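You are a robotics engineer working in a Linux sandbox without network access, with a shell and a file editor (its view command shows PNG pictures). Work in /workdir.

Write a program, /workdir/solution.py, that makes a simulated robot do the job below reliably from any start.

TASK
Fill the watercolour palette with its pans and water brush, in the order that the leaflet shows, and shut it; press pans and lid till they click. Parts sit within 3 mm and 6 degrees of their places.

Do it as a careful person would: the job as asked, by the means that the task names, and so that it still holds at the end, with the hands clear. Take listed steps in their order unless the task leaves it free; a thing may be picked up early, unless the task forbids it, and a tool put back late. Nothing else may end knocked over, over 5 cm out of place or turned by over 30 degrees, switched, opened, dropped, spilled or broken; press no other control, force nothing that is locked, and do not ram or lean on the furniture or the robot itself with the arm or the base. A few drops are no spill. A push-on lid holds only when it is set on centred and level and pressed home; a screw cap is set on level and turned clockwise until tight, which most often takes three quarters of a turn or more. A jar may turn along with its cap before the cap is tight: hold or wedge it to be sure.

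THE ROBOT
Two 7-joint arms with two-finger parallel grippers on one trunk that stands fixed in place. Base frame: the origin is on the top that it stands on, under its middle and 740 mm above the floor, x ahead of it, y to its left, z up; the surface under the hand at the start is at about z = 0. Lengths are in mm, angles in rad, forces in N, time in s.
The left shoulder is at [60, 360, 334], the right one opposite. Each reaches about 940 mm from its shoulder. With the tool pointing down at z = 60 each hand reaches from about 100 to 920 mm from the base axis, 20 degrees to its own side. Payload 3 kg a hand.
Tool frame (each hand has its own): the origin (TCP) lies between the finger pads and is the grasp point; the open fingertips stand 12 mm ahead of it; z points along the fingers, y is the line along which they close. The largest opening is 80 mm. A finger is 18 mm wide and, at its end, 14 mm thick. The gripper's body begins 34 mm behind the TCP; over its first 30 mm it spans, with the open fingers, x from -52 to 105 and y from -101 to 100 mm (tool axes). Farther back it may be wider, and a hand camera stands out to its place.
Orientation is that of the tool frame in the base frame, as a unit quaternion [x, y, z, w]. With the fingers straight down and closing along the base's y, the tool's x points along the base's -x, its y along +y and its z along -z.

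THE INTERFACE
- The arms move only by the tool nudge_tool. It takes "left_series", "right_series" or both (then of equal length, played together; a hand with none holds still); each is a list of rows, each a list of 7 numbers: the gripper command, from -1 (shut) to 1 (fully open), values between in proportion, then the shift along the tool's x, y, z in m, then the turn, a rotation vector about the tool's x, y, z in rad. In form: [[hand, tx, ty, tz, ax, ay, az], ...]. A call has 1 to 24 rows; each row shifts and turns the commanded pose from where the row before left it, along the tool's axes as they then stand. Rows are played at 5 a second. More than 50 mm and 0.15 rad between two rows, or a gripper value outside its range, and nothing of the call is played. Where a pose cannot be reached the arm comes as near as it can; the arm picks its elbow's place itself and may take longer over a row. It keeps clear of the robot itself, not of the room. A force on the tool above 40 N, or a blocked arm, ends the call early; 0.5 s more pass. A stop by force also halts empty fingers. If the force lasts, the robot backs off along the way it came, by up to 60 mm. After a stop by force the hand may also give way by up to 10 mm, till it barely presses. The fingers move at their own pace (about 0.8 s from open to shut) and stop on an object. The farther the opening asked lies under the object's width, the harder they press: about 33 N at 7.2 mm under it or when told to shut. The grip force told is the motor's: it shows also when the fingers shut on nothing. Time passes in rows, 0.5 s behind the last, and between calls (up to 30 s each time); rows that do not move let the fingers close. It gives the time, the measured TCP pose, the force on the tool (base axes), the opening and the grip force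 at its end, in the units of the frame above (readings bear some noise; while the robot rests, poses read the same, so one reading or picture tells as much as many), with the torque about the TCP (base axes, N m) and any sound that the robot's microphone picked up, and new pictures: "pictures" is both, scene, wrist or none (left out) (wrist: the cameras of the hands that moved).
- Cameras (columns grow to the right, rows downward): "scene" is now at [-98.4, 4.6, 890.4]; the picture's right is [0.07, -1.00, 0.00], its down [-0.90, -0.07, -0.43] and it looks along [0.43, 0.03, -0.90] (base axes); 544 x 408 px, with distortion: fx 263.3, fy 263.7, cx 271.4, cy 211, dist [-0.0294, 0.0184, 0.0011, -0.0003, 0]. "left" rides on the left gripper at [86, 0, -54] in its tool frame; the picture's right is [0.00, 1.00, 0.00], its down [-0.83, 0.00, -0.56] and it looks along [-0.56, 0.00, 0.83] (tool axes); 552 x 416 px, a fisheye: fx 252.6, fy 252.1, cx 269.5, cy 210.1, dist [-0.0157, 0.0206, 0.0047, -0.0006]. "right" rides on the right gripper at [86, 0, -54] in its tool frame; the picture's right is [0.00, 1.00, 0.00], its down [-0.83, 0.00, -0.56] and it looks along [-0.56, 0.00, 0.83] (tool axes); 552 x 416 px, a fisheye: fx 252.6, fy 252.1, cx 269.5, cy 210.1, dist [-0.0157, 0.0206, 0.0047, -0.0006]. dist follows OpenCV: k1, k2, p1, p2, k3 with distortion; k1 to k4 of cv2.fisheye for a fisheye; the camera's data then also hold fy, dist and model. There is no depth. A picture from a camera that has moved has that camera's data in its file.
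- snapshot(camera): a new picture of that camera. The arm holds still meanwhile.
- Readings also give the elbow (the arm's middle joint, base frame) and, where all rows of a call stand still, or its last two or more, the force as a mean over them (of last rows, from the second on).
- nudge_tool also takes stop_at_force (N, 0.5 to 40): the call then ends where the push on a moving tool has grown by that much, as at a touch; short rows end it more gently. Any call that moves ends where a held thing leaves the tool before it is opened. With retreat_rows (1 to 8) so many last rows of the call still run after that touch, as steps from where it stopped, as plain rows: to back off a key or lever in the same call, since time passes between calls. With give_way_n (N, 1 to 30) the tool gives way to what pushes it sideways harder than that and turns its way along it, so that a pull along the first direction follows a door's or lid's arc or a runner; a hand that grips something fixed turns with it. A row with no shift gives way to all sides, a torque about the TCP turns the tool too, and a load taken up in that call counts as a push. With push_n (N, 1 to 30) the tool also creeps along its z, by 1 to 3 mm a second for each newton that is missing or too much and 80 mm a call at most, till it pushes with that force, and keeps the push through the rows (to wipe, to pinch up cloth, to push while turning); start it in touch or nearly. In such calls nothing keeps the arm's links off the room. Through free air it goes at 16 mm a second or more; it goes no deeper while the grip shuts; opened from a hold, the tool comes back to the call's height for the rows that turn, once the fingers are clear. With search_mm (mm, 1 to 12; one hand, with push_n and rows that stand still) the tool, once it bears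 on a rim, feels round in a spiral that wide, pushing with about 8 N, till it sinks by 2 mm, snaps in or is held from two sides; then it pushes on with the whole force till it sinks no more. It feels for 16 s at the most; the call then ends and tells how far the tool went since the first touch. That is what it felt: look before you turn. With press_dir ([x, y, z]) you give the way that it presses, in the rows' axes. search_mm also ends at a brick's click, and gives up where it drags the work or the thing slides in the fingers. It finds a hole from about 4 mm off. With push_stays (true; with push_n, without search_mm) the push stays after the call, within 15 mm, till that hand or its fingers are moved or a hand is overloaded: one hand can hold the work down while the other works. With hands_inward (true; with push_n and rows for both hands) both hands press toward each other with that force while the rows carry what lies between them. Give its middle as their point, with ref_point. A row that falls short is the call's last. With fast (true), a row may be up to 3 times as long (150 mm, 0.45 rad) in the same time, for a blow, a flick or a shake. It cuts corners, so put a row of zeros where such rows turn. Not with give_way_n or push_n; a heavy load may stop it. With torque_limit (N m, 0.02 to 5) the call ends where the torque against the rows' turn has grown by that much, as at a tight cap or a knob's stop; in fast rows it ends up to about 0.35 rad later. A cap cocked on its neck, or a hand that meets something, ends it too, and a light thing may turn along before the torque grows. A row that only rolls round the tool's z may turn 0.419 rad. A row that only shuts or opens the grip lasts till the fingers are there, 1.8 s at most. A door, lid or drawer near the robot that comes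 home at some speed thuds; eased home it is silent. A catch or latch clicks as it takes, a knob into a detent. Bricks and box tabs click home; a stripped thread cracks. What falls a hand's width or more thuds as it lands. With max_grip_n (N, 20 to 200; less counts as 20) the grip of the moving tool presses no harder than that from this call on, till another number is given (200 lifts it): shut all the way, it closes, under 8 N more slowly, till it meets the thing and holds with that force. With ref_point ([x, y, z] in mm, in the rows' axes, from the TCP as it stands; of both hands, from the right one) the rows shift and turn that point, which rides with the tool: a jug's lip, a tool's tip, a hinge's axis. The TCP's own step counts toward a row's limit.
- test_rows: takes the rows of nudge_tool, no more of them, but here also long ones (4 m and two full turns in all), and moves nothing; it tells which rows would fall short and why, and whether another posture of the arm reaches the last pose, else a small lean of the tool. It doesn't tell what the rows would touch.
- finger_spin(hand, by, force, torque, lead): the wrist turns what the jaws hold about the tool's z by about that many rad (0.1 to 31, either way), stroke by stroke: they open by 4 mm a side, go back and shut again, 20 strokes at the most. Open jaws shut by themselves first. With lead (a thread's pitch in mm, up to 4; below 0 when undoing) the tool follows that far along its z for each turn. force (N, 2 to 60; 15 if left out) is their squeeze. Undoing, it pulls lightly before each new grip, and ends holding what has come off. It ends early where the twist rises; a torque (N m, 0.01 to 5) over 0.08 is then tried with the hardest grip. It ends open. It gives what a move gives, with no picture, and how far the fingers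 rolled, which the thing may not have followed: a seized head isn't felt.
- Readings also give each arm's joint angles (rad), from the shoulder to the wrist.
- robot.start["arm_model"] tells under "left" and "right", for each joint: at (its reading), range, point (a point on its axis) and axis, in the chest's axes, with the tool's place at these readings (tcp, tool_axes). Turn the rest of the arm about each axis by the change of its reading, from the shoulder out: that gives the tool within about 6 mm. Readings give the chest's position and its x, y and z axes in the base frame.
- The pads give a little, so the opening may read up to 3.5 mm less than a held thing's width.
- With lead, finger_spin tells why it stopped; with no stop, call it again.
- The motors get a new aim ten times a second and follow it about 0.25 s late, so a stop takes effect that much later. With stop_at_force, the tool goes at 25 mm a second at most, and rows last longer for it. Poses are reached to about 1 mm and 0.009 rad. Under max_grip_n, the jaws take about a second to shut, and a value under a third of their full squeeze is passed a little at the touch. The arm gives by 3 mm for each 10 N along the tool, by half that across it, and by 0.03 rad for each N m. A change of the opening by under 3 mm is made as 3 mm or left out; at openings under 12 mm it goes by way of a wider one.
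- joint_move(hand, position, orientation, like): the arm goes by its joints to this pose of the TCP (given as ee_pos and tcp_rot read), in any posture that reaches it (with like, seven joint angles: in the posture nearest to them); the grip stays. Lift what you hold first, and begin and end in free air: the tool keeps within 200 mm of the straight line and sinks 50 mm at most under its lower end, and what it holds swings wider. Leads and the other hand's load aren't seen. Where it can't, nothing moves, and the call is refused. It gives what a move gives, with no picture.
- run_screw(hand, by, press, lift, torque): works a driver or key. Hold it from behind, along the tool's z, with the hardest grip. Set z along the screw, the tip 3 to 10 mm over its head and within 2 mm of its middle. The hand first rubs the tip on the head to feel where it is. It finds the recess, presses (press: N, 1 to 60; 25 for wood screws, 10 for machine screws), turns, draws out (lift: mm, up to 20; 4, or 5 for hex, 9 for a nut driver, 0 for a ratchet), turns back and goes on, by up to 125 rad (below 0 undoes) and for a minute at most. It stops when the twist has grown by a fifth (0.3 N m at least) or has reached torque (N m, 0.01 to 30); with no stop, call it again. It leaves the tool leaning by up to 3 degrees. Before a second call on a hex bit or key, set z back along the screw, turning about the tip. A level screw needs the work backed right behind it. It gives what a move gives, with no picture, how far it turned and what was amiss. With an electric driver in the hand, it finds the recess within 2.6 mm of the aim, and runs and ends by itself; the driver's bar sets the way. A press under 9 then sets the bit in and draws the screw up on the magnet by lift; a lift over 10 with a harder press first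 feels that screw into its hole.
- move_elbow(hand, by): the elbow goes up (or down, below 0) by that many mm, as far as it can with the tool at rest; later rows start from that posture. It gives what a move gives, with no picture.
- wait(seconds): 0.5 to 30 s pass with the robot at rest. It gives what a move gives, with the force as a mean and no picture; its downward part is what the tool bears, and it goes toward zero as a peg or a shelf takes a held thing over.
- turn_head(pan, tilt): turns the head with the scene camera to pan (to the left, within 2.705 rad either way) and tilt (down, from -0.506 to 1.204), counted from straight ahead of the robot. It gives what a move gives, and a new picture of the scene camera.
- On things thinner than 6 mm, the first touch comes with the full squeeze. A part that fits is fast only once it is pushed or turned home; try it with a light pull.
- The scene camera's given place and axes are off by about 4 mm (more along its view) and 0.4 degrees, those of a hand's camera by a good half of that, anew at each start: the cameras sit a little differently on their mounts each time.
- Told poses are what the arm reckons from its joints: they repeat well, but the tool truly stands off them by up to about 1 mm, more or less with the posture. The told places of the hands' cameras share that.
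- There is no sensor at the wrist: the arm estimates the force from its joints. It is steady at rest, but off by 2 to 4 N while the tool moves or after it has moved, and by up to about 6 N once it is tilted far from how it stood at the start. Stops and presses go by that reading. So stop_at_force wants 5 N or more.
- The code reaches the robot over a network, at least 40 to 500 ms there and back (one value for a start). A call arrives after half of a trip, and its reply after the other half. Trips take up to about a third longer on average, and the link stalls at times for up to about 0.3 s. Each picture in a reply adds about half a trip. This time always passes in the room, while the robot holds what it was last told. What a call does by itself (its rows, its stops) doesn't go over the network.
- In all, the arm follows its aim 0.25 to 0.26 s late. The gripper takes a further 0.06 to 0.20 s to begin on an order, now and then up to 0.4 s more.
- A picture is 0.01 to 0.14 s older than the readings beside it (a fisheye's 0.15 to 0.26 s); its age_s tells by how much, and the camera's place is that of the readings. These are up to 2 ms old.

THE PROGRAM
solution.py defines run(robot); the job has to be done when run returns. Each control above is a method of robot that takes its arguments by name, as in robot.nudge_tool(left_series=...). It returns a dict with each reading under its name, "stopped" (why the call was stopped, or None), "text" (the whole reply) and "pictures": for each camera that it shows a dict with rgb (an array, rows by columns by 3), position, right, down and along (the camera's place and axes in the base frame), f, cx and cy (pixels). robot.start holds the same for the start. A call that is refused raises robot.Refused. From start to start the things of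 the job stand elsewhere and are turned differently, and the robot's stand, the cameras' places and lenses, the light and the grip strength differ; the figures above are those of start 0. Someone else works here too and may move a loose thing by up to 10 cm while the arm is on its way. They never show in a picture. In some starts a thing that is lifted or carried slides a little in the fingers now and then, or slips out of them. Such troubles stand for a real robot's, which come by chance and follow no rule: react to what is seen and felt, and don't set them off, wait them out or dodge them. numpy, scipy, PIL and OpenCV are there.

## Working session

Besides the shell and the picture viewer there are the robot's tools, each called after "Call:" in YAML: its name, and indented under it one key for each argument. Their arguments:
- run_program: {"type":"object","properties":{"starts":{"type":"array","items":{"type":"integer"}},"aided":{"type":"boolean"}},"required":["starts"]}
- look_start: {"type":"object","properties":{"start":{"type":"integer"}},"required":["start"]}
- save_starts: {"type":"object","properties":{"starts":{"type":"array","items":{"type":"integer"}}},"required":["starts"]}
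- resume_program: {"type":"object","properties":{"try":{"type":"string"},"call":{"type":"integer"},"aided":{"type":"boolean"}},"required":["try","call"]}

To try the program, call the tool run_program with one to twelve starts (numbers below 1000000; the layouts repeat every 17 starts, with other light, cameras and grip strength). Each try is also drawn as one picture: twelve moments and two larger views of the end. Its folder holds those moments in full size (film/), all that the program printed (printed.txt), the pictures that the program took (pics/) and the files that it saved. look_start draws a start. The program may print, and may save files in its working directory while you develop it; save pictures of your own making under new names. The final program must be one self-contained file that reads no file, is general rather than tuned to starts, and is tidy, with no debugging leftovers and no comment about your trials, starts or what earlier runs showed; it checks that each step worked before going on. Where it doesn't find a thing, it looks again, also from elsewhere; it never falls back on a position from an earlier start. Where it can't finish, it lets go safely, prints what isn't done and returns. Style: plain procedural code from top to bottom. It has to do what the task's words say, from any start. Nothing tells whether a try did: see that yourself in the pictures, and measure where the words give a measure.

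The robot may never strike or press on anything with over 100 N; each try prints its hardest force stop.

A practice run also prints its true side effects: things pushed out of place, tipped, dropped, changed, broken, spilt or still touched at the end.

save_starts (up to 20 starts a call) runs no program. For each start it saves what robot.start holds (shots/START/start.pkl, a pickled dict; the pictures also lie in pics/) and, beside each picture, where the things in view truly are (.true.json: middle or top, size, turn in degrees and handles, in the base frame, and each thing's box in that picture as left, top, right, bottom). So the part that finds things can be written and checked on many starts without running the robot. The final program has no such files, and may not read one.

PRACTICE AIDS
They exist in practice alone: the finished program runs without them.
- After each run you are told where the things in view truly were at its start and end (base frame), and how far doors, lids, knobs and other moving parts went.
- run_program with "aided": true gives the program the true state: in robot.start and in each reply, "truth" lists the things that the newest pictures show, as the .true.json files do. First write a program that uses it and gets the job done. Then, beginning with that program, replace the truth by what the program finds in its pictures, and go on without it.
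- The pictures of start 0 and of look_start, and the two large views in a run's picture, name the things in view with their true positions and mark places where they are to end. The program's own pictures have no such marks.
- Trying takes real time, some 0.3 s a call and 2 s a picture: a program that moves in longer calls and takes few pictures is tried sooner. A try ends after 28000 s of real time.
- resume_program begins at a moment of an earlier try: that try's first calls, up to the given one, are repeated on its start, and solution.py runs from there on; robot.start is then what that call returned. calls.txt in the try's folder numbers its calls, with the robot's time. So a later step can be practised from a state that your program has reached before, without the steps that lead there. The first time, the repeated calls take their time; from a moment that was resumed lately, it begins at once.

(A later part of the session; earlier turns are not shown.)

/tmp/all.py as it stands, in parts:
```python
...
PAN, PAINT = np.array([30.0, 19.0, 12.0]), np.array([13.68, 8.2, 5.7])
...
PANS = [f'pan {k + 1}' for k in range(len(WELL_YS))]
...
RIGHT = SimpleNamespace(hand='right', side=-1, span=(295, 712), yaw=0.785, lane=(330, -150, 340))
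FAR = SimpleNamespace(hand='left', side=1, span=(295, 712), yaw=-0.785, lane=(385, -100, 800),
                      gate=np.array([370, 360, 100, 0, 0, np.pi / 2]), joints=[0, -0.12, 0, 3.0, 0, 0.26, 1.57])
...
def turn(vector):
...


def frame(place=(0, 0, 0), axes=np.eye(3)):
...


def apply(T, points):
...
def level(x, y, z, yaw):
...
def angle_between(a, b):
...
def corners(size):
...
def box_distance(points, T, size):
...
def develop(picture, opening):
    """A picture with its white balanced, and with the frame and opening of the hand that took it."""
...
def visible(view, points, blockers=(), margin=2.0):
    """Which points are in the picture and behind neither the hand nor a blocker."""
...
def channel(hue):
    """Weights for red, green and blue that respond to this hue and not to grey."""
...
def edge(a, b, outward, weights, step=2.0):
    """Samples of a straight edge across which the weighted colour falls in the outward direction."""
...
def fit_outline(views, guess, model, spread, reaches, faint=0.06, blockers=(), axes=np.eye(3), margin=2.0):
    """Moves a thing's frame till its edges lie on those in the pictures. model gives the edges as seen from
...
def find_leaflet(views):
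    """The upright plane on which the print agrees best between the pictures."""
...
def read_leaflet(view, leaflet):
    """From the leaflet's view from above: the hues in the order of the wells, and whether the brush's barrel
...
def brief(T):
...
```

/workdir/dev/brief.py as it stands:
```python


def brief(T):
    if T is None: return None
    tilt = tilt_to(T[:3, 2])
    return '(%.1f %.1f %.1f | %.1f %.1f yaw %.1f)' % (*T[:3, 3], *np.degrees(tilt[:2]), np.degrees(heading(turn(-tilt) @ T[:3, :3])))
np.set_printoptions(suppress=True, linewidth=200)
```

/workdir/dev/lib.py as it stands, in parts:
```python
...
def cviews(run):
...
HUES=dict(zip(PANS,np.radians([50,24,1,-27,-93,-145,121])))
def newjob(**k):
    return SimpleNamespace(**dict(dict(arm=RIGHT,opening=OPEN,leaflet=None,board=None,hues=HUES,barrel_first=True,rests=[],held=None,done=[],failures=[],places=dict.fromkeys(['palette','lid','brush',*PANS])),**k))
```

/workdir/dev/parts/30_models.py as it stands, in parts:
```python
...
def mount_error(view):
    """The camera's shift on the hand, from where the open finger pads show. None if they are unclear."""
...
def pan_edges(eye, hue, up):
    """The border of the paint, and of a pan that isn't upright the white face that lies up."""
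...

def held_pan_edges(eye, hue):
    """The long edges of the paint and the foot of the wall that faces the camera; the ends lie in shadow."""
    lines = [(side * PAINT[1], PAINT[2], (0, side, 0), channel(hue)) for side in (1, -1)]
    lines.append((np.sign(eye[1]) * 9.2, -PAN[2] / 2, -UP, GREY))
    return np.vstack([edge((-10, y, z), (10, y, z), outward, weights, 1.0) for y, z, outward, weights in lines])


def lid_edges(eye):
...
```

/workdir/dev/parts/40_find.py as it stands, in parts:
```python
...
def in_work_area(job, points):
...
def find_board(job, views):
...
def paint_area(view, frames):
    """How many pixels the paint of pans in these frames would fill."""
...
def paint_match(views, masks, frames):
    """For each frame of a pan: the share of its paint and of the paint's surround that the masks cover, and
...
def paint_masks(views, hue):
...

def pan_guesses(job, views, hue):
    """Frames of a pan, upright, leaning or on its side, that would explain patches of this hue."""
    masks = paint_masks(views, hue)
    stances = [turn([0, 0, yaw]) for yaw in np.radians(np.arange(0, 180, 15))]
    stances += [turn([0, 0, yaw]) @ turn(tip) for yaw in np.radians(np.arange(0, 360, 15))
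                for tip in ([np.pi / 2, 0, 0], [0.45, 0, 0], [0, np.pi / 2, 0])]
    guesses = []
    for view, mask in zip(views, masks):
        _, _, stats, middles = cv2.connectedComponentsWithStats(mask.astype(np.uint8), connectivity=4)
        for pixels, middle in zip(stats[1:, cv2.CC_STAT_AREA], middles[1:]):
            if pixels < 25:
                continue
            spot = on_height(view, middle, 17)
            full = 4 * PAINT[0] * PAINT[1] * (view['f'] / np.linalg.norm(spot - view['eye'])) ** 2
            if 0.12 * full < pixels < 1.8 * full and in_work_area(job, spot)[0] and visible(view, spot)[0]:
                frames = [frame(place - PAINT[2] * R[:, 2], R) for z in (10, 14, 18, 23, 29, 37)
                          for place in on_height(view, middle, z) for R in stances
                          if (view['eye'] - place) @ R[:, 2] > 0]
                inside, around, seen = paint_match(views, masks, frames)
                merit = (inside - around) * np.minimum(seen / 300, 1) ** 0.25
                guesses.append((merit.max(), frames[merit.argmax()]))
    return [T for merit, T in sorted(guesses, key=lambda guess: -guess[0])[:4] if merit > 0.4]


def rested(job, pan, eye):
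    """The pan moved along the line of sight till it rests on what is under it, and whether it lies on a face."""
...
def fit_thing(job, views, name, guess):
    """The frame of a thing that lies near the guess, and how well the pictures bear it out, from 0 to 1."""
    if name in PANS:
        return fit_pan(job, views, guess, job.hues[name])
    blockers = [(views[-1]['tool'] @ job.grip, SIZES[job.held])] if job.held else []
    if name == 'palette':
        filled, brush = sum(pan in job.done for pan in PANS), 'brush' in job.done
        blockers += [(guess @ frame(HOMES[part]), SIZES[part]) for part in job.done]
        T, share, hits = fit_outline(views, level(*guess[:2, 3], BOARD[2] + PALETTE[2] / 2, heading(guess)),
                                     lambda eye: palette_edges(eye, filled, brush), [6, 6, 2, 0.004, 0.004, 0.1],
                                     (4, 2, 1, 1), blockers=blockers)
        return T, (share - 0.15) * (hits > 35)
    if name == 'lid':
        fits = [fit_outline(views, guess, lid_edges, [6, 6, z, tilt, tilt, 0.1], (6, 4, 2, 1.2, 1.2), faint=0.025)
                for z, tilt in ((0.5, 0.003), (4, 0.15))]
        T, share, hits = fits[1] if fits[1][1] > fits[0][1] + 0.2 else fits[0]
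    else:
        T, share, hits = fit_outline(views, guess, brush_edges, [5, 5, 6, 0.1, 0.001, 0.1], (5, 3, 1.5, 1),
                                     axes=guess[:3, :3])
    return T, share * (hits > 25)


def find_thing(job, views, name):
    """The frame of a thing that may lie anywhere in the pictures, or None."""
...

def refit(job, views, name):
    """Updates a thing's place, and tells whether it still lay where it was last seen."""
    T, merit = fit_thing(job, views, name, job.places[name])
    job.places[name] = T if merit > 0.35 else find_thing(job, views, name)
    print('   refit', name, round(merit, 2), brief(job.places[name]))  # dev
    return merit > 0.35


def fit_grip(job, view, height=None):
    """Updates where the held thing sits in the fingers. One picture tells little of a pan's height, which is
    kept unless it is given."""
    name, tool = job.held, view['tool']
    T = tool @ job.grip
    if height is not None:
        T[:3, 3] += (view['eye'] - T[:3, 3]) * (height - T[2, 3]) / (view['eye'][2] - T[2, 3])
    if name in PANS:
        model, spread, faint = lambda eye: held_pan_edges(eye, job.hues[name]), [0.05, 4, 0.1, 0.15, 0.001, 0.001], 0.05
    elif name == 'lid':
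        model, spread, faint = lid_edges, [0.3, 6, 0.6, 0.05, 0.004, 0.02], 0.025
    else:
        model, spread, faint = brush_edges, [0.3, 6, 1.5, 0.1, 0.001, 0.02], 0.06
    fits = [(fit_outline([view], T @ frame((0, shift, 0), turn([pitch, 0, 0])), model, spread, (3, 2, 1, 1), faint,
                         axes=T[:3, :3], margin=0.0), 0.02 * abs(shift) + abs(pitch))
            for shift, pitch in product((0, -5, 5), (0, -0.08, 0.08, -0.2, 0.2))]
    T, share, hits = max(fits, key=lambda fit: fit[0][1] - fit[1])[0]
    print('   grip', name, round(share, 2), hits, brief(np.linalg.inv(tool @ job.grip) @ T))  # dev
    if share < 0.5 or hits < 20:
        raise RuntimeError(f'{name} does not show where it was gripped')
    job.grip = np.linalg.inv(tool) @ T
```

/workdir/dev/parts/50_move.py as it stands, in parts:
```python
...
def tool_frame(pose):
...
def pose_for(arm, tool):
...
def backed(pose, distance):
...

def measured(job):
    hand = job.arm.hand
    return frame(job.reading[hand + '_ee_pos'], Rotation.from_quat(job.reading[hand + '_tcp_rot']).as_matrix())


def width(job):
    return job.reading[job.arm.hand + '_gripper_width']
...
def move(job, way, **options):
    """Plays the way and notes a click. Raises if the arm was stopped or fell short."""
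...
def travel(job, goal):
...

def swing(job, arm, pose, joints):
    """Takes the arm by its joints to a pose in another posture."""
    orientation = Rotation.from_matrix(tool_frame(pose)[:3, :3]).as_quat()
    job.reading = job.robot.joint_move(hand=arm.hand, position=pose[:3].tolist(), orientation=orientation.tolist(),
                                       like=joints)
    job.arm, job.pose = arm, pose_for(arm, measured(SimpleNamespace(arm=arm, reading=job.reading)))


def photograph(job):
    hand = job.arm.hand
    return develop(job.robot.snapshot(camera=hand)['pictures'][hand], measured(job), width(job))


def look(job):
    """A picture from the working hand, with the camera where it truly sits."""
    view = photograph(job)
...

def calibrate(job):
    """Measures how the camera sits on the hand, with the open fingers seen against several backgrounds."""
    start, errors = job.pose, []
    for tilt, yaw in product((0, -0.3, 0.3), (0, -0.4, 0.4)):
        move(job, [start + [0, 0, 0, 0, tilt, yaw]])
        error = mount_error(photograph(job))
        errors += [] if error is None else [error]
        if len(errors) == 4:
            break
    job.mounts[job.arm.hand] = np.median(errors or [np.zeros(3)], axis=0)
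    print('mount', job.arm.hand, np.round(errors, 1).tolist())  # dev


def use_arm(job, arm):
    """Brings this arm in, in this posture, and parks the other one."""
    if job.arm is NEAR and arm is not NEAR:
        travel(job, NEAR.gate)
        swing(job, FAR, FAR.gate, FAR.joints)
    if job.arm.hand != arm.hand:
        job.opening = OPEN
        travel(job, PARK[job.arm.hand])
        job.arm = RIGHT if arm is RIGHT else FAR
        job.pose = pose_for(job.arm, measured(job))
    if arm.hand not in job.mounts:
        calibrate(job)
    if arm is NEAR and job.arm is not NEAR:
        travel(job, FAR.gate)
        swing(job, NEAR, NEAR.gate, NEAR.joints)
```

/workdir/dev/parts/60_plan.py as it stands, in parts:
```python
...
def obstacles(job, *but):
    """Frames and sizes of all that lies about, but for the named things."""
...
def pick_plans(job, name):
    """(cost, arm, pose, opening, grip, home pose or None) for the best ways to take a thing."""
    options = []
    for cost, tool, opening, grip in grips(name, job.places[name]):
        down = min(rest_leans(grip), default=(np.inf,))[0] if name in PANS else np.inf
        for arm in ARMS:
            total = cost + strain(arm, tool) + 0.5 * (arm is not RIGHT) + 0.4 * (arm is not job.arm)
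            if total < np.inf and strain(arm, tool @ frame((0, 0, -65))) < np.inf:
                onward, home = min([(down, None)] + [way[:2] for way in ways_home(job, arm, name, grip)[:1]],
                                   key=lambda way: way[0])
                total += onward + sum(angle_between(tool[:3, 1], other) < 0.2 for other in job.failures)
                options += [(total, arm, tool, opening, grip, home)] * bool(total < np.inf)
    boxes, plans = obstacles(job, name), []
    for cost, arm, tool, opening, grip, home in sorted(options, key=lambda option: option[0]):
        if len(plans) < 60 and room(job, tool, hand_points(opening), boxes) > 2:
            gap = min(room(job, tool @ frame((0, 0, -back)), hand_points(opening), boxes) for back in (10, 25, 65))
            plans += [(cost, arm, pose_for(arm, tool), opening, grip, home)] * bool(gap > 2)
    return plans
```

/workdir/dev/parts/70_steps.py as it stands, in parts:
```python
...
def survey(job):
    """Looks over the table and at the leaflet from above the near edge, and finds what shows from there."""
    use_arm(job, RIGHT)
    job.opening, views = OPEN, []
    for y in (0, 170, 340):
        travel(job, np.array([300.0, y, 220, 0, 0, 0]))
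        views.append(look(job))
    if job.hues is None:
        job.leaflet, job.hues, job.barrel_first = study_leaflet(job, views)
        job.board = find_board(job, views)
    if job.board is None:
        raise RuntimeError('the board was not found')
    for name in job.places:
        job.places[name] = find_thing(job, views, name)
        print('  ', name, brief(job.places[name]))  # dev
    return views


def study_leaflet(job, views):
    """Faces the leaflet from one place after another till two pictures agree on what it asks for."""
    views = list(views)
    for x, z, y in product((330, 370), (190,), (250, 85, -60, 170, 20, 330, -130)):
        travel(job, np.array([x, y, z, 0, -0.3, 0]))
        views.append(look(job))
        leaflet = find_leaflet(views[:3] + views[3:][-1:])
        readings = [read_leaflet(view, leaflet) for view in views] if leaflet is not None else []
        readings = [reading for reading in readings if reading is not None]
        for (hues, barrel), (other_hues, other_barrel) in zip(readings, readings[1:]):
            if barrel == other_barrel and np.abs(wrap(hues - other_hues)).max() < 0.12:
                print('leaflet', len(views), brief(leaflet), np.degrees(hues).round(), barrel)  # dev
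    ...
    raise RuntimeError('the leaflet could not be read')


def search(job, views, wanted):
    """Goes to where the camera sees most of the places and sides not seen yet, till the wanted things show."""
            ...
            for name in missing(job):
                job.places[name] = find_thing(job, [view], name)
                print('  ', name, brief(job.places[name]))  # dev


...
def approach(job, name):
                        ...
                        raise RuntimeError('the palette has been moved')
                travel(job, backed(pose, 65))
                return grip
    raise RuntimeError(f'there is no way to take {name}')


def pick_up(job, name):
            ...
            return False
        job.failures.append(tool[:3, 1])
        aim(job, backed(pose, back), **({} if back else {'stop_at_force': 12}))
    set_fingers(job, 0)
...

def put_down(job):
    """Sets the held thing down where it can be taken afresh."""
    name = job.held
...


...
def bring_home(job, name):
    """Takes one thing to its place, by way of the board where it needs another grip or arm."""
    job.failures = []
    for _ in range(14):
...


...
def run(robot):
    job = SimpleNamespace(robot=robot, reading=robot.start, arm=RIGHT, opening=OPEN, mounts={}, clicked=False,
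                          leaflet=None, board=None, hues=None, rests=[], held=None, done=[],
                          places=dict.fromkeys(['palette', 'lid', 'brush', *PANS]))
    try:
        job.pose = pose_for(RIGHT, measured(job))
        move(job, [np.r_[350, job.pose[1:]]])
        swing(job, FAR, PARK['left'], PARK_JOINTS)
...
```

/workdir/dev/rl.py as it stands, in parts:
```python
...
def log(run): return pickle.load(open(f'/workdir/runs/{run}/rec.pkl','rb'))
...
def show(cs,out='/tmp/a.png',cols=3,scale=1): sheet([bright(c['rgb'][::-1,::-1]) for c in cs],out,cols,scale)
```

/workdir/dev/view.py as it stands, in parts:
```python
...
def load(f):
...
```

View /tmp/a.png

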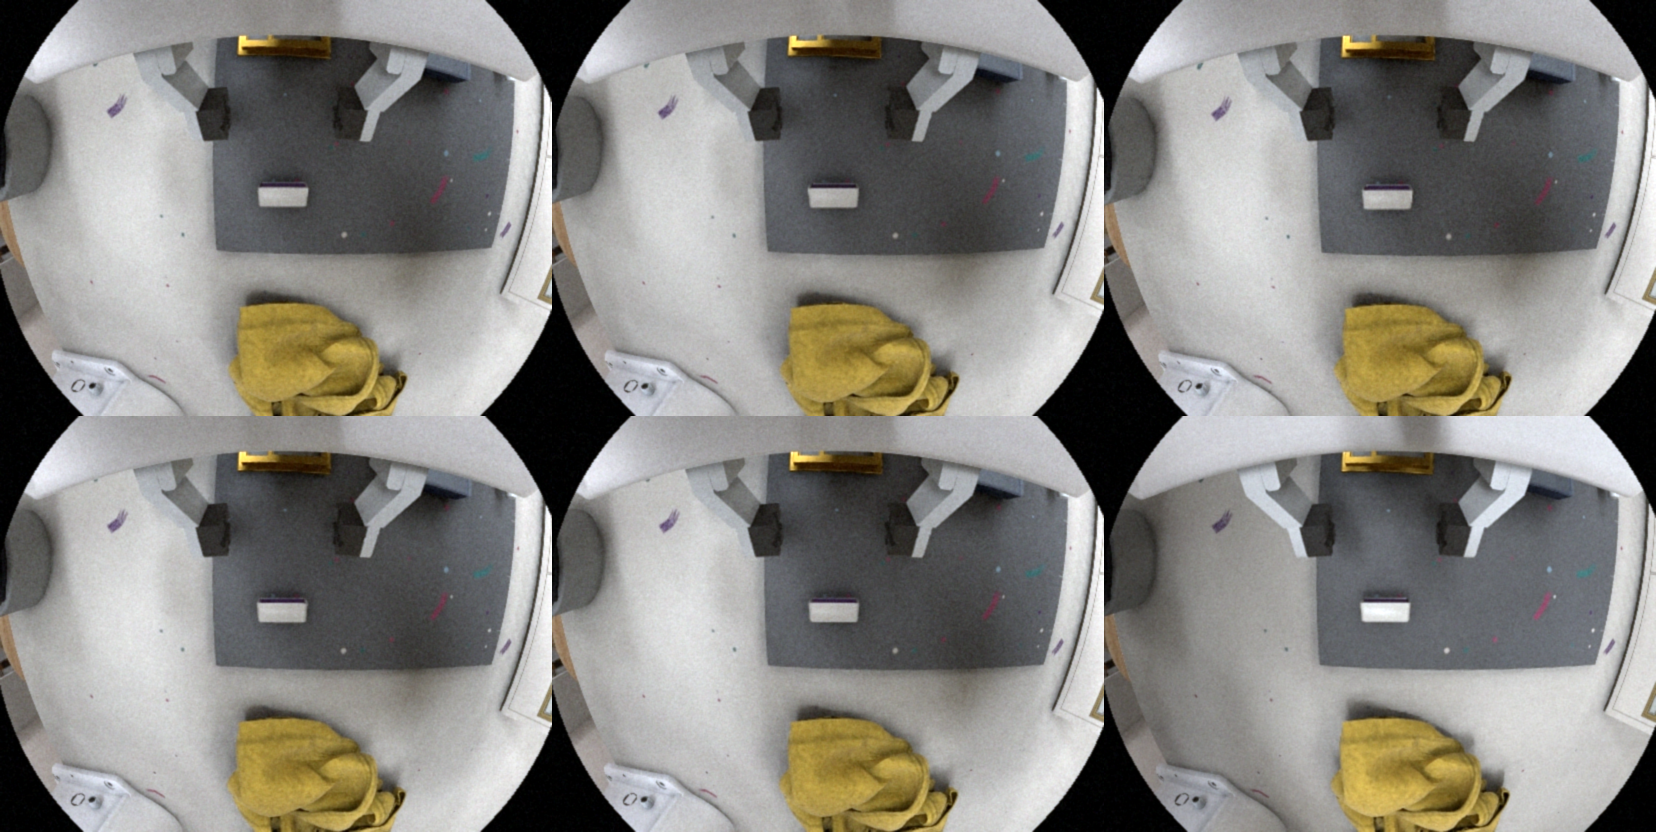

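```bash
cd /workdir/dev; cat > t7.py <<'E'
from lib import *
vs=cviews('011_start0')
sv=vs[4:7]
for i in range(7,17):
    lf=find_leaflet(sv+[vs[i]])
    print(i,brief(lf),[ (j,read_leaflet(vs[j],lf) is not None) for j in range(4,17) if read_leaflet(vs[j],lf) is not None])
show([vs[i] for i in (4,5,7,8,9,11)],cols=3)
E
python t7.py
```

```text
7 (530.8 200.0 0.0 | -2.9 -69.6 yaw -2.4) [(9, True), (16, True)]
8 (522.9 200.0 0.0 | -1.5 -64.4 yaw -1.3) [(9, True), (16, True)]
9 (520.7 200.0 0.0 | -0.5 -64.0 yaw -0.4) [(9, True), (16, True)]
10 (527.9 200.0 0.0 | -2.2 -68.1 yaw -1.9) [(9, True), (16, True)]
11 (532.4 200.0 0.0 | -1.8 -71.2 yaw -1.4) [(9, True), (16, True)]
12 (517.0 200.0 0.0 | -0.9 -62.9 yaw -0.8) [(9, True), (16, True)]
13 (519.2 200.0 0.0 | -0.4 -63.7 yaw -0.3) [(9, True), (16, True)]
14 (529.6 200.0 0.0 | -2.0 -70.7 yaw -1.7) [(9, True), (16, True)]
15 (528.8 200.0 0.0 | -1.6 -69.0 yaw -1.3) [(9, True), (16, True)]
16 (519.6 200.0 0.0 | -0.3 -63.8 yaw -0.2) [(9, True), (16, True)]
```

View /tmp/a.png

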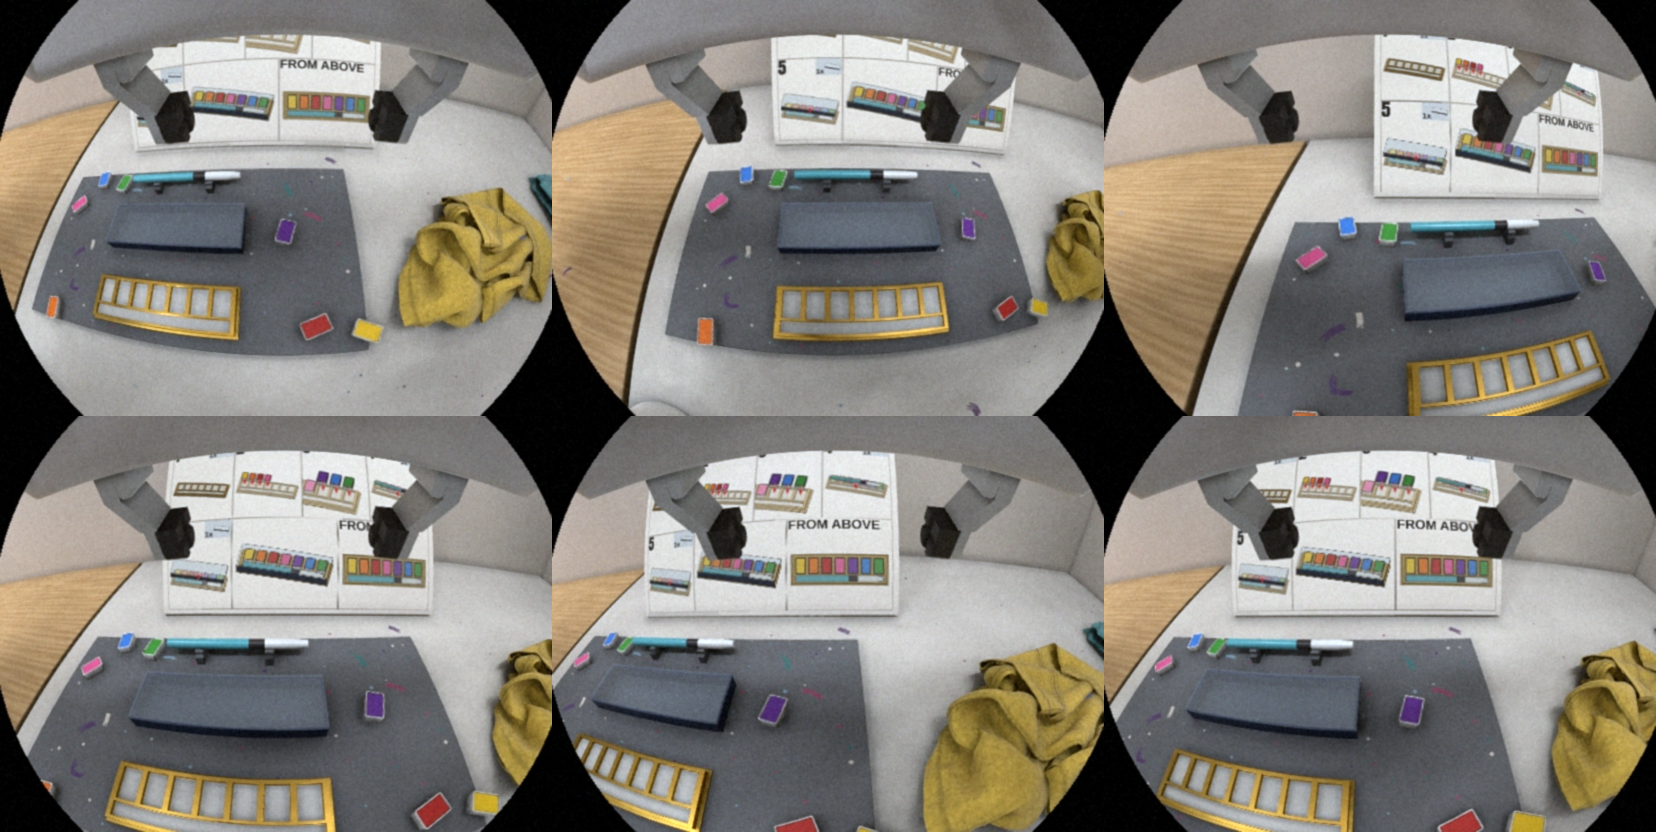

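```bash
cd /workdir/dev; python - <<'E'
import json,glob
for s in range(17):
    T={}
    for f in glob.glob(f'../shots/{s}/pics/*.true.json'):
        j=json.load(open(f)); 
        for t in (j if isinstance(j,list) else j.get('things',j)): T[t['name']]=t
    print(s,[(k,T[k].get('centre') or T[k].get('top'),T[k].get('yaw')) for k in T if 'leaf' in k or 'board' in k or 'stand' in k], [k for k in T if not any(w in k for w in ('pan','leaf','board','lid','brush','palette'))])
E
```

```text
0 [('pocket palette leaflet', [613.0, 56.0, 133.0], -91.0), ('small board', [340.0, 140.0, 12.0], -90.0)] ['yellow t-shirt']
1 [('pocket palette leaflet', [613.0, 212.0, 133.0], -91.0), ('small board', [340.0, 240.0, 12.0], -90.0)] []
2 [('pocket palette leaflet', [612.0, 202.0, 133.0], -90.0), ('small board', [340.0, 190.0, 12.0], -90.0)] []
3 [('pocket palette leaflet', [619.0, 188.0, 133.0], -88.0), ('small board', [340.0, 190.0, 12.0], -90.0)] ['yellow t-shirt']
4 [('pocket palette leaflet', [612.0, 109.0, 133.0], -92.0), ('small board', [340.0, 190.0, 12.0], -90.0)] []
5 [('small board', [340.0, 390.0, 12.0], -90.0), ('pocket palette leaflet', [600.0, 311.0, 133.0], -93.0)] ['yellow t-shirt']
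6 [('pocket palette leaflet', [610.0, 152.0, 133.0], -86.0), ('small board', [340.0, 190.0, 12.0], -90.0)] []
7 [('pocket palette leaflet', [612.0, 232.0, 133.0], -87.0), ('small board', [340.0, 290.0, 12.0], -90.0)] ['yellow t-shirt']
8 [('pocket palette leaflet', [582.0, 82.0, 133.0], -90.0), ('small board', [290.0, 140.0, 12.0], -90.0)] []
9 [('pocket palette leaflet', [620.0, 181.0, 133.0], -87.0), ('small board', [340.0, 240.0, 12.0], -90.0)] []
10 [('small board', [340.0, 390.0, 12.0], -90.0), ('pocket palette leaflet', [614.0, 348.0, 133.0], -88.0)] ['yellow t-shirt']
11 [('pocket palette leaflet', [619.0, 364.0, 133.0], -92.0), ('small board', [340.0, 390.0, 12.0], -90.0)] ['yellow t-shirt']
12 [('pocket palette leaflet', [620.0, 108.0, 133.0], -92.0), ('small board', [340.0, 190.0, 12.0], -90.0)] []
13 [('pocket palette leaflet', [558.0, 104.0, 133.0], -88.0), ('small board', [290.0, 140.0, 12.0], -90.0)] []
14 [('small board', [340.0, 390.0, 12.0], -90.0), ('pocket palette leaflet', [621.0, 417.0, 133.0], -88.0)] ['yellow t-shirt']
15 [('pocket palette leaflet', [604.0, 219.0, 133.0], -90.0), ('small board', [340.0, 190.0, 12.0], -90.0)] []
16 [('pocket palette leaflet', [602.0, 276.0, 133.0], -96.0), ('small board', [340.0, 290.0, 12.0], -90.0)] []
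```

```bash
cd /workdir/dev; cat > ed.py <<'E'
def sub(f,a,b):
    f='/workdir/dev/parts/'+f if '/' not in f else f
    s=open(f).read(); assert s.count(a)==1,(f,s.count(a),a); open(f,'w').write(s.replace(a,b))
def redef(f,name,new):
    import re
    f='/workdir/dev/parts/'+f; s=open(f).read()
    m=re.search(r'^def %s\(.*?(?=^\n\n\S|\Z)'%name,s,re.S|re.M); assert m,name
    open(f,'w').write(s[:m.start()]+new.lstrip('\n')+s[m.end():])
E
python - <<'E'
from ed import *
redef('30_models.py','held_pan_edges','''
def held_pan_edges(eye, hue):
    """The long edges of the paint, of which the rim hides the near one; its ends lie in shadow."""
    near = np.sign(eye[1])
    return np.vstack([edge((-10, side * PAINT[1], z), (10, side * PAINT[1], z), (0, side, 0), channel(hue), 1.0)
                      for side, z in ((near, PAN[2] / 2), (-near, PAINT[2]))])
''')
redef('40_find.py','pan_guesses','''
def pan_guesses(job, views, hue):
    """Frames of a pan, upright, on its side or leaning, that would explain patches of this hue."""
    masks, yaws = paint_masks(views, hue), np.radians(np.arange(0, 360, 15))
    stances = [[turn([0, 0, yaw]) @ turn(tip) for yaw in yaws for tip in tips]
               for tips in ([[0, 0, 0]], [[np.pi / 2, 0, 0], [0, np.pi / 2, 0]], [[0.45, 0, 0], [0, 0.3, 0]])]
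    guesses = []
    for view, mask in zip(views, masks):
        _, _, stats, middles = cv2.connectedComponentsWithStats(mask.astype(np.uint8), connectivity=4)
        for pixels, middle in zip(stats[1:, cv2.CC_STAT_AREA], middles[1:]):
            if pixels < 25:
                continue
            spot = on_height(view, middle, 17)
            full = 4 * PAINT[0] * PAINT[1] * (view['f'] / np.linalg.norm(spot - view['eye'])) ** 2
            if not (0.12 * full < pixels < 1.8 * full and in_work_area(job, spot)[0] and visible(view, spot)[0]):
                continue
            for rarity, turns in enumerate(stances):
                frames = [frame(place - PAINT[2] * R[:, 2], R) for z in (10, 14, 18, 23, 29, 37)
                          for place in on_height(view, middle, z) for R in turns]
                inside, around, seen = paint_match(views, masks, frames)
                merit = (inside - around) * np.minimum(seen / 300, 1) ** 0.25 - 0.05 * rarity
                guesses.append((merit.max(), frames[merit.argmax()]))
    return [T for merit, T in sorted(guesses, key=lambda guess: -guess[0])[:6] if merit > 0.4]
''')
redef('40_find.py','fit_pan','''
def propped(job, pan, name):
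    """Whether there is something beside a leaning pan that it could lean on."""
    points = apply(pan, np.array(list(product(np.linspace(-0.5, 0.5, 5), repeat=3))) * PAN)
    points = points[points[:, 2] > points[:, 2].min() + 2.5]
    return any(box_distance(points, T, size).min() < 3 for T, size in obstacles(job, name))


def fit_pan(job, views, name, guess):
    hue = job.hues[name]

    def model(eye):
        return pan_edges(eye, hue, guess[2, :3])

    T, share, _ = fit_outline(views, guess, model, [5, 5, 2.5, 0.25, 0.25, 0.3], (3, 2, 1, 1))
    start, flat = rested(job, T, max(views, key=lambda view: paint_area(view, T[None])[0])['eye'])
    rest = fit_outline(views, start, model, [3, 3, 0.2, 0.003, 0.003, 0.2] if flat else [3, 3, 0.7, 0.1, 0.1, 0.2],
                       (1.5, 1, 1))
    T, share = rest[:2] if rest[1] > share - 0.25 else (T, share)
    (inside,), (around,), (pixels,) = paint_match(views, paint_masks(views, hue), [T])
    if not -5 < apply(T, corners(PAN))[:, 2].min() < 32:
        return T, 0.0
    merit = max(inside - around, 0.65 * share * (inside > 0.8)) if pixels > 60 else 0.0
    if T[2, 2] < 0.5 and all(angle_between(view['eye'] - T[:3, 3], T[:3, 2]) > 1.0 for view in views):
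        merit = max(merit, 0.65 * share)
    return T, merit * (1 if flat else 0.9 if propped(job, T, name) else 0.5)
''')
sub('40_find.py',"return fit_pan(job, views, guess, job.hues[name])","return fit_pan(job, views, name, guess)")
redef('40_find.py','refit','''
def refit(job, views, name):
    """Updates a thing's place, and tells whether it still lay where it was last seen."""
    before = job.places[name]
    T, merit = (None, 0) if before is None else fit_thing(job, views, name, before)
    found = find_thing(job, views, name) if merit < (0.7 if name in PANS else 0.4) else None
    job.places[name] = T = found if found is not None or merit < 0.35 else T
    print('   refit', name, round(merit, 2), found is not None, brief(T))  # dev
    return T is not None and before is not None and np.linalg.norm(T[:3, 3] - before[:3, 3]) < 12
''')
redef('40_find.py','fit_grip','''
def fit_grip(job, view, height=None):
    """Updates where the held thing sits in the fingers. Its pitch changes only if the picture leaves no doubt.
    One picture tells little of a pan's height, which is kept unless it is given."""
    name, tool = job.held, view['tool']
    T = tool @ job.grip
    if height is not None:
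        T[:3, 3] += (view['eye'] - T[:3, 3]) * (height - T[2, 3]) / (view['eye'][2] - T[2, 3])
    if name in PANS:
        model, spread, faint = lambda eye: held_pan_edges(eye, job.hues[name]), [0.05, 4, 0.1, 0.01, 0.001, 0.001], 0.05
    elif name == 'lid':
        model, spread, faint = lid_edges, [0.3, 6, 0.6, 0.01, 0.004, 0.02], 0.025
    else:
        model, spread, faint = brush_edges, [0.3, 6, 1.5, 0.05, 0.001, 0.02], 0.06
    fits = [(fit_outline([view], T @ frame((0, shift, 0), turn([pitch, 0, 0])), model, spread, (3, 2, 1, 1), faint,
                         axes=T[:3, :3], margin=0.0), 0.02 * abs(shift) + 0.2 * (pitch != 0) + 0.2 * abs(pitch))
            for shift, pitch in product((0, -5, 5), (0, -0.05, 0.05, -0.12, 0.12, -0.25, 0.25, -0.45, 0.45))]
    T, share, hits = max(fits, key=lambda fit: fit[0][1] - fit[1])[0]
    print('   grip', name, round(share, 2), hits, brief(np.linalg.inv(tool @ job.grip) @ T))  # dev
    if share < 0.5 or hits < 20:
        raise RuntimeError(f'{name} does not show where it was gripped')
    job.grip = np.linalg.inv(tool) @ T
''')
redef('50_move.py','measured','''
def measured(job):
    """The tool's frame by the last reading, shifted to agree with the camera's place at the last picture."""
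    hand = job.arm.hand
    return frame(job.reading[hand + '_ee_pos'] + job.drift, Rotation.from_quat(job.reading[hand + '_tcp_rot']).as_matrix())
''')
sub('50_move.py',"    job.arm, job.pose = arm, pose_for(arm, measured(SimpleNamespace(arm=arm, reading=job.reading)))\n","    take_over(job, arm)\n")
sub('50_move.py','def swing(job',"def take_over(job, arm):\n    job.arm = arm\n    job.pose = pose_for(arm, measured(job))\n\n\ndef swing(job")
sub('50_move.py','''        job.arm = RIGHT if arm is RIGHT else FAR
        job.pose = pose_for(job.arm, measured(job))
''','''        take_over(job, RIGHT if arm is RIGHT else FAR)
''')
redef('50_move.py','photograph','''
def photograph(job):
    hand = job.arm.hand
    view = develop(job.robot.snapshot(camera=hand)['pictures'][hand], width(job))
    job.drift = view['tool'][:3, 3] - job.reading[hand + '_ee_pos']
    return view
''')
redef('50_move.py','calibrate','''
def calibrate(job):
    """Measures how the camera sits on the hand, against one background after another till the fingers show well."""
    start = job.pose
    for tilt, yaw in product((0, -0.3, 0.3), (0, -0.4, 0.4)):
        move(job, [start + [0, 0, 0, 0, tilt, yaw]])
        error = mount_error(photograph(job))
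        if error is not None:
            break
    job.mounts[job.arm.hand] = np.zeros(3) if error is None else error
    print('mount', job.arm.hand, error, tilt, yaw)  # dev
''')
sub('70_steps.py','''        job.places[name] = find_thing(job, views, name)
        print('  ', name, brief(job.places[name]))  # dev
    return views''','''        refit(job, views, name)
    return views''')
sub('70_steps.py','''    for x, z, y in product((330, 370), (190,), (250, 85, -60, 170, 20, 330, -130)):
        travel(job, np.array([x, y, z, 0, -0.3, 0]))''','''    for (x, tilt), y in product(((350, -0.5), (380, -0.35)), (130, 30, -60, 210, 290, -130)):
        travel(job, np.array([x, y, 180, 0, tilt, 0]))''')
sub('70_steps.py','''                job.places[name] = find_thing(job, [view], name)
                print('  ', name, brief(job.places[name]))  # dev
''','''                refit(job, [view], name)
''')
sub('70_steps.py',"        job.failures.append(tool[:3, 1])\n","")
sub('70_steps.py',"                travel(job, backed(pose, 65))\n","                job.tried.append(tool_frame(pose)[:3, 1])\n                travel(job, backed(pose, 65))\n")
sub('70_steps.py',"                put_down(job)\n                job.failures = []","                put_down(job)\n                job.tried = []")
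sub('70_steps.py',"    job.failures = []","    job.tried = []")
sub('60_plan.py',"job.failures","job.tried")
sub('70_steps.py','''mounts={}, clicked=False,
                          leaflet=None,''','''mounts={}, drift=np.zeros(3),
                          clicked=False, leaflet=None,''')
sub('70_steps.py','''        job.pose = pose_for(RIGHT, measured(job))
        move(job, [np.r_[350''','''        take_over(job, RIGHT)
        move(job, [np.r_[350''')
sub('70_steps.py','''        job.arm = RIGHT
        job.pose = pose_for(RIGHT, measured(job))
''','''        take_over(job, RIGHT)
''')
sub('/workdir/dev/lib.py','failures=[]','tried=[],drift=np.zeros(3)')
E
cat > rec.py <<'E'


# ---- development wrapper: records every call
import pickle as _pickle, builtins as _b
_trace = []
def print(*a):
    _trace.append(' '.join(str(x) for x in a))
class _Rec:
    def __init__(self, robot):
        self._r = robot; self.start = robot.start; self.Refused = robot.Refused; self.log = [('start', {}, dict(robot.start))]
    def __getattr__(self, name):
        f = getattr(self._r, name)
        def call(**kw):
            try: r = f(**kw)
            except self._r.Refused as e:
                self.log.append((name, kw, str(e))); raise
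            self.log.append((name, kw, dict(r)))
            if name == 'snapshot': _trace.append('      [pic %d call %d]' % (sum(l[0] == name for l in self.log) - 1, len(self.log) - 1))
            return r
        return call
_run = run
def run(robot):
    rec = _Rec(robot)
    try: _run(rec)
    finally:
        _pickle.dump(rec.log, open('rec.pkl', 'wb'))
        open('trace.txt', 'w').write('\n'.join(_trace).replace(']\n   ', '] ') + '\n')
        _b.print('\n'.join([l for l in _trace if 'looking again' in l or l.startswith('Stopped')][-4:] + _trace[-1:]))
E
cat > t7.py <<'E'
from lib import *
vs=cviews('011_start0')
job=newjob(); job.leaflet=find_leaflet(vs[4:7]); job.board=find_board(job,vs[4:7])
for n in job.places: refit(job,vs[4:7],n)
for i in (70,71,72,73,77,81,85):
    job.places['pan 5']=None if i!=77 else level(261.4,-44.5,15.4,0)@frame(axes=turn([-np.pi/2,0,0])) ; print(i,end=''); refit(job,[vs[i]],'pan 5')
    if i>77: job.places['pan 5']=level(261.4,-44.5,15.4,0)@frame(axes=turn([-np.pi/2,0,0])); refit(job,[vs[i]],'pan 5')
for i in (37,38,39):
    job.places['pan 3']=level(262.4,299.6,12,0); refit(job,[vs[i]],'pan 3')
E
time python t7.py; grep -n failures t6.py
```

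```text
   refit palette 0 True (258.2 139.2 11.1 | -0.0 0.0 yaw 0.2)
   refit lid 0 True (358.2 139.5 15.3 | -0.2 -2.0 yaw 0.3)
   refit brush 0 True (434.0 140.2 24.2 | 1.1 -0.0 yaw 0.6)
   refit pan 1 0 True (233.5 -88.0 12.0 | 0.0 -0.0 yaw -113.5)
   refit pan 2 0 True (225.4 307.1 12.1 | -0.0 -0.0 yaw 6.2)
   refit pan 3 0 True (242.2 -33.9 12.0 | 0.0 0.0 yaw -68.7)
   refit pan 4 0 True (393.3 329.0 11.9 | -0.0 0.0 yaw 134.9)
   refit pan 5 0 True (353.5 -3.4 11.8 | -0.0 0.0 yaw 167.4)
   refit pan 6 0 False None
   refit pan 7 0 False None
70   refit pan 5 0 True (264.1 -31.7 16.7 | -3.4 -13.1 yaw -5.5)
71   refit pan 5 0 True (263.7 -30.3 12.0 | 0.0 -0.0 yaw -1.1)
72   refit pan 5 0 True (263.3 -29.6 11.9 | -0.0 -0.0 yaw 0.7)
73   refit pan 5 0 False None
77   refit pan 5 0.37 False (261.6 -42.6 15.5 | -90.0 -3.3 yaw 2.1)
81   refit pan 5 0 False None
   refit pan 5 0.37 False (261.6 -42.9 15.5 | -89.9 -3.8 yaw 2.4)
85   refit pan 5 0 False None
   refit pan 5 0.43 False (262.5 -42.8 15.5 | -90.0 -2.7 yaw 1.7)
   refit pan 3 0.38 False (261.1 300.0 12.0 | -0.0 -0.0 yaw 2.6)
   refit pan 3 0.27 False None
   refit pan 3 0.38 True (261.0 292.2 12.0 | -0.0 -0.0 yaw 0.9)
real	0m8.678s
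user	0m8.270s
sys	0m0.552s
```

```bash
cd /workdir/dev; cat > t7.py <<'E'
from lib import *
vs=cviews('011_start0')
job=newjob(); job.leaflet=find_leaflet(vs[4:7]); job.board=find_board(job,vs[4:7]); print(brief(job.leaflet),brief(job.board))
for n in ('palette','lid','brush'): refit(job,vs[4:7],n)
for n,V in (('pan 6',vs[4:7]),('pan 5',[vs[70]]),('pan 3',[vs[37]]),('pan 3',[vs[38]])):
    print(n)
    for g in pan_guesses(job,V,HUES[n]):
        T,m=fit_pan(job,V,n,g); print('  ',brief(g),brief(T),round(m,2))
show([vs[i] for i in (70,37,38)],cols=3)
E
time python t7.py
```

```text
(410.8 200.0 0.0 | -2.5 -47.7 yaw -3.0) (300.9 139.4 3.1 | -0.0 0.0 yaw 0.2)
   refit palette 0 True (258.2 139.2 11.1 | -0.0 0.0 yaw 0.2)
   refit lid 0 True (358.2 139.5 15.3 | -0.2 -2.0 yaw 0.3)
   refit brush 0 True (434.0 140.2 24.2 | 1.1 -0.0 yaw 0.6)
pan 6
pan 5
   (262.7 -34.0 23.3 | -0.0 0.0 yaw 0.0) (264.1 -31.7 16.7 | -3.4 -13.1 yaw -5.5) 0.5
   (262.7 -31.5 23.9 | 25.8 0.0 yaw 0.0) (262.1 -28.3 20.8 | 49.3 18.1 yaw -0.0) 0.5
   (264.2 -28.5 29.0 | 86.9 -23.3 yaw -15.0) (263.7 -27.3 20.9 | 57.3 -15.2 yaw 1.4) 0.5
pan 3
   (261.8 281.7 31.3 | -0.0 0.0 yaw 0.0) (262.2 290.1 17.6 | -3.9 -9.4 yaw -4.1) 0.5
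   (261.6 289.0 23.9 | 25.8 0.0 yaw 0.0) (260.1 293.2 19.4 | 21.2 17.7 yaw 6.6) 0.43
   (263.2 287.2 37.0 | 86.9 -23.3 yaw -15.0) (262.1 295.5 20.3 | 68.8 -11.8 yaw 2.9) 0.5
pan 3
   (262.0 280.2 31.3 | -0.0 0.0 yaw 0.0) (261.5 290.9 14.1 | -2.9 0.9 yaw 1.8) 0.5
   (261.8 287.7 23.9 | 25.8 0.0 yaw 0.0) (260.3 292.1 19.6 | 22.8 17.8 yaw 6.5) 0.37
   (263.5 285.7 37.0 | 86.9 -23.3 yaw -15.0) (262.1 294.6 20.0 | 71.2 -9.5 yaw 2.5) 0.5
real	0m7.410s
user	0m7.056s
sys	0m0.535s
```

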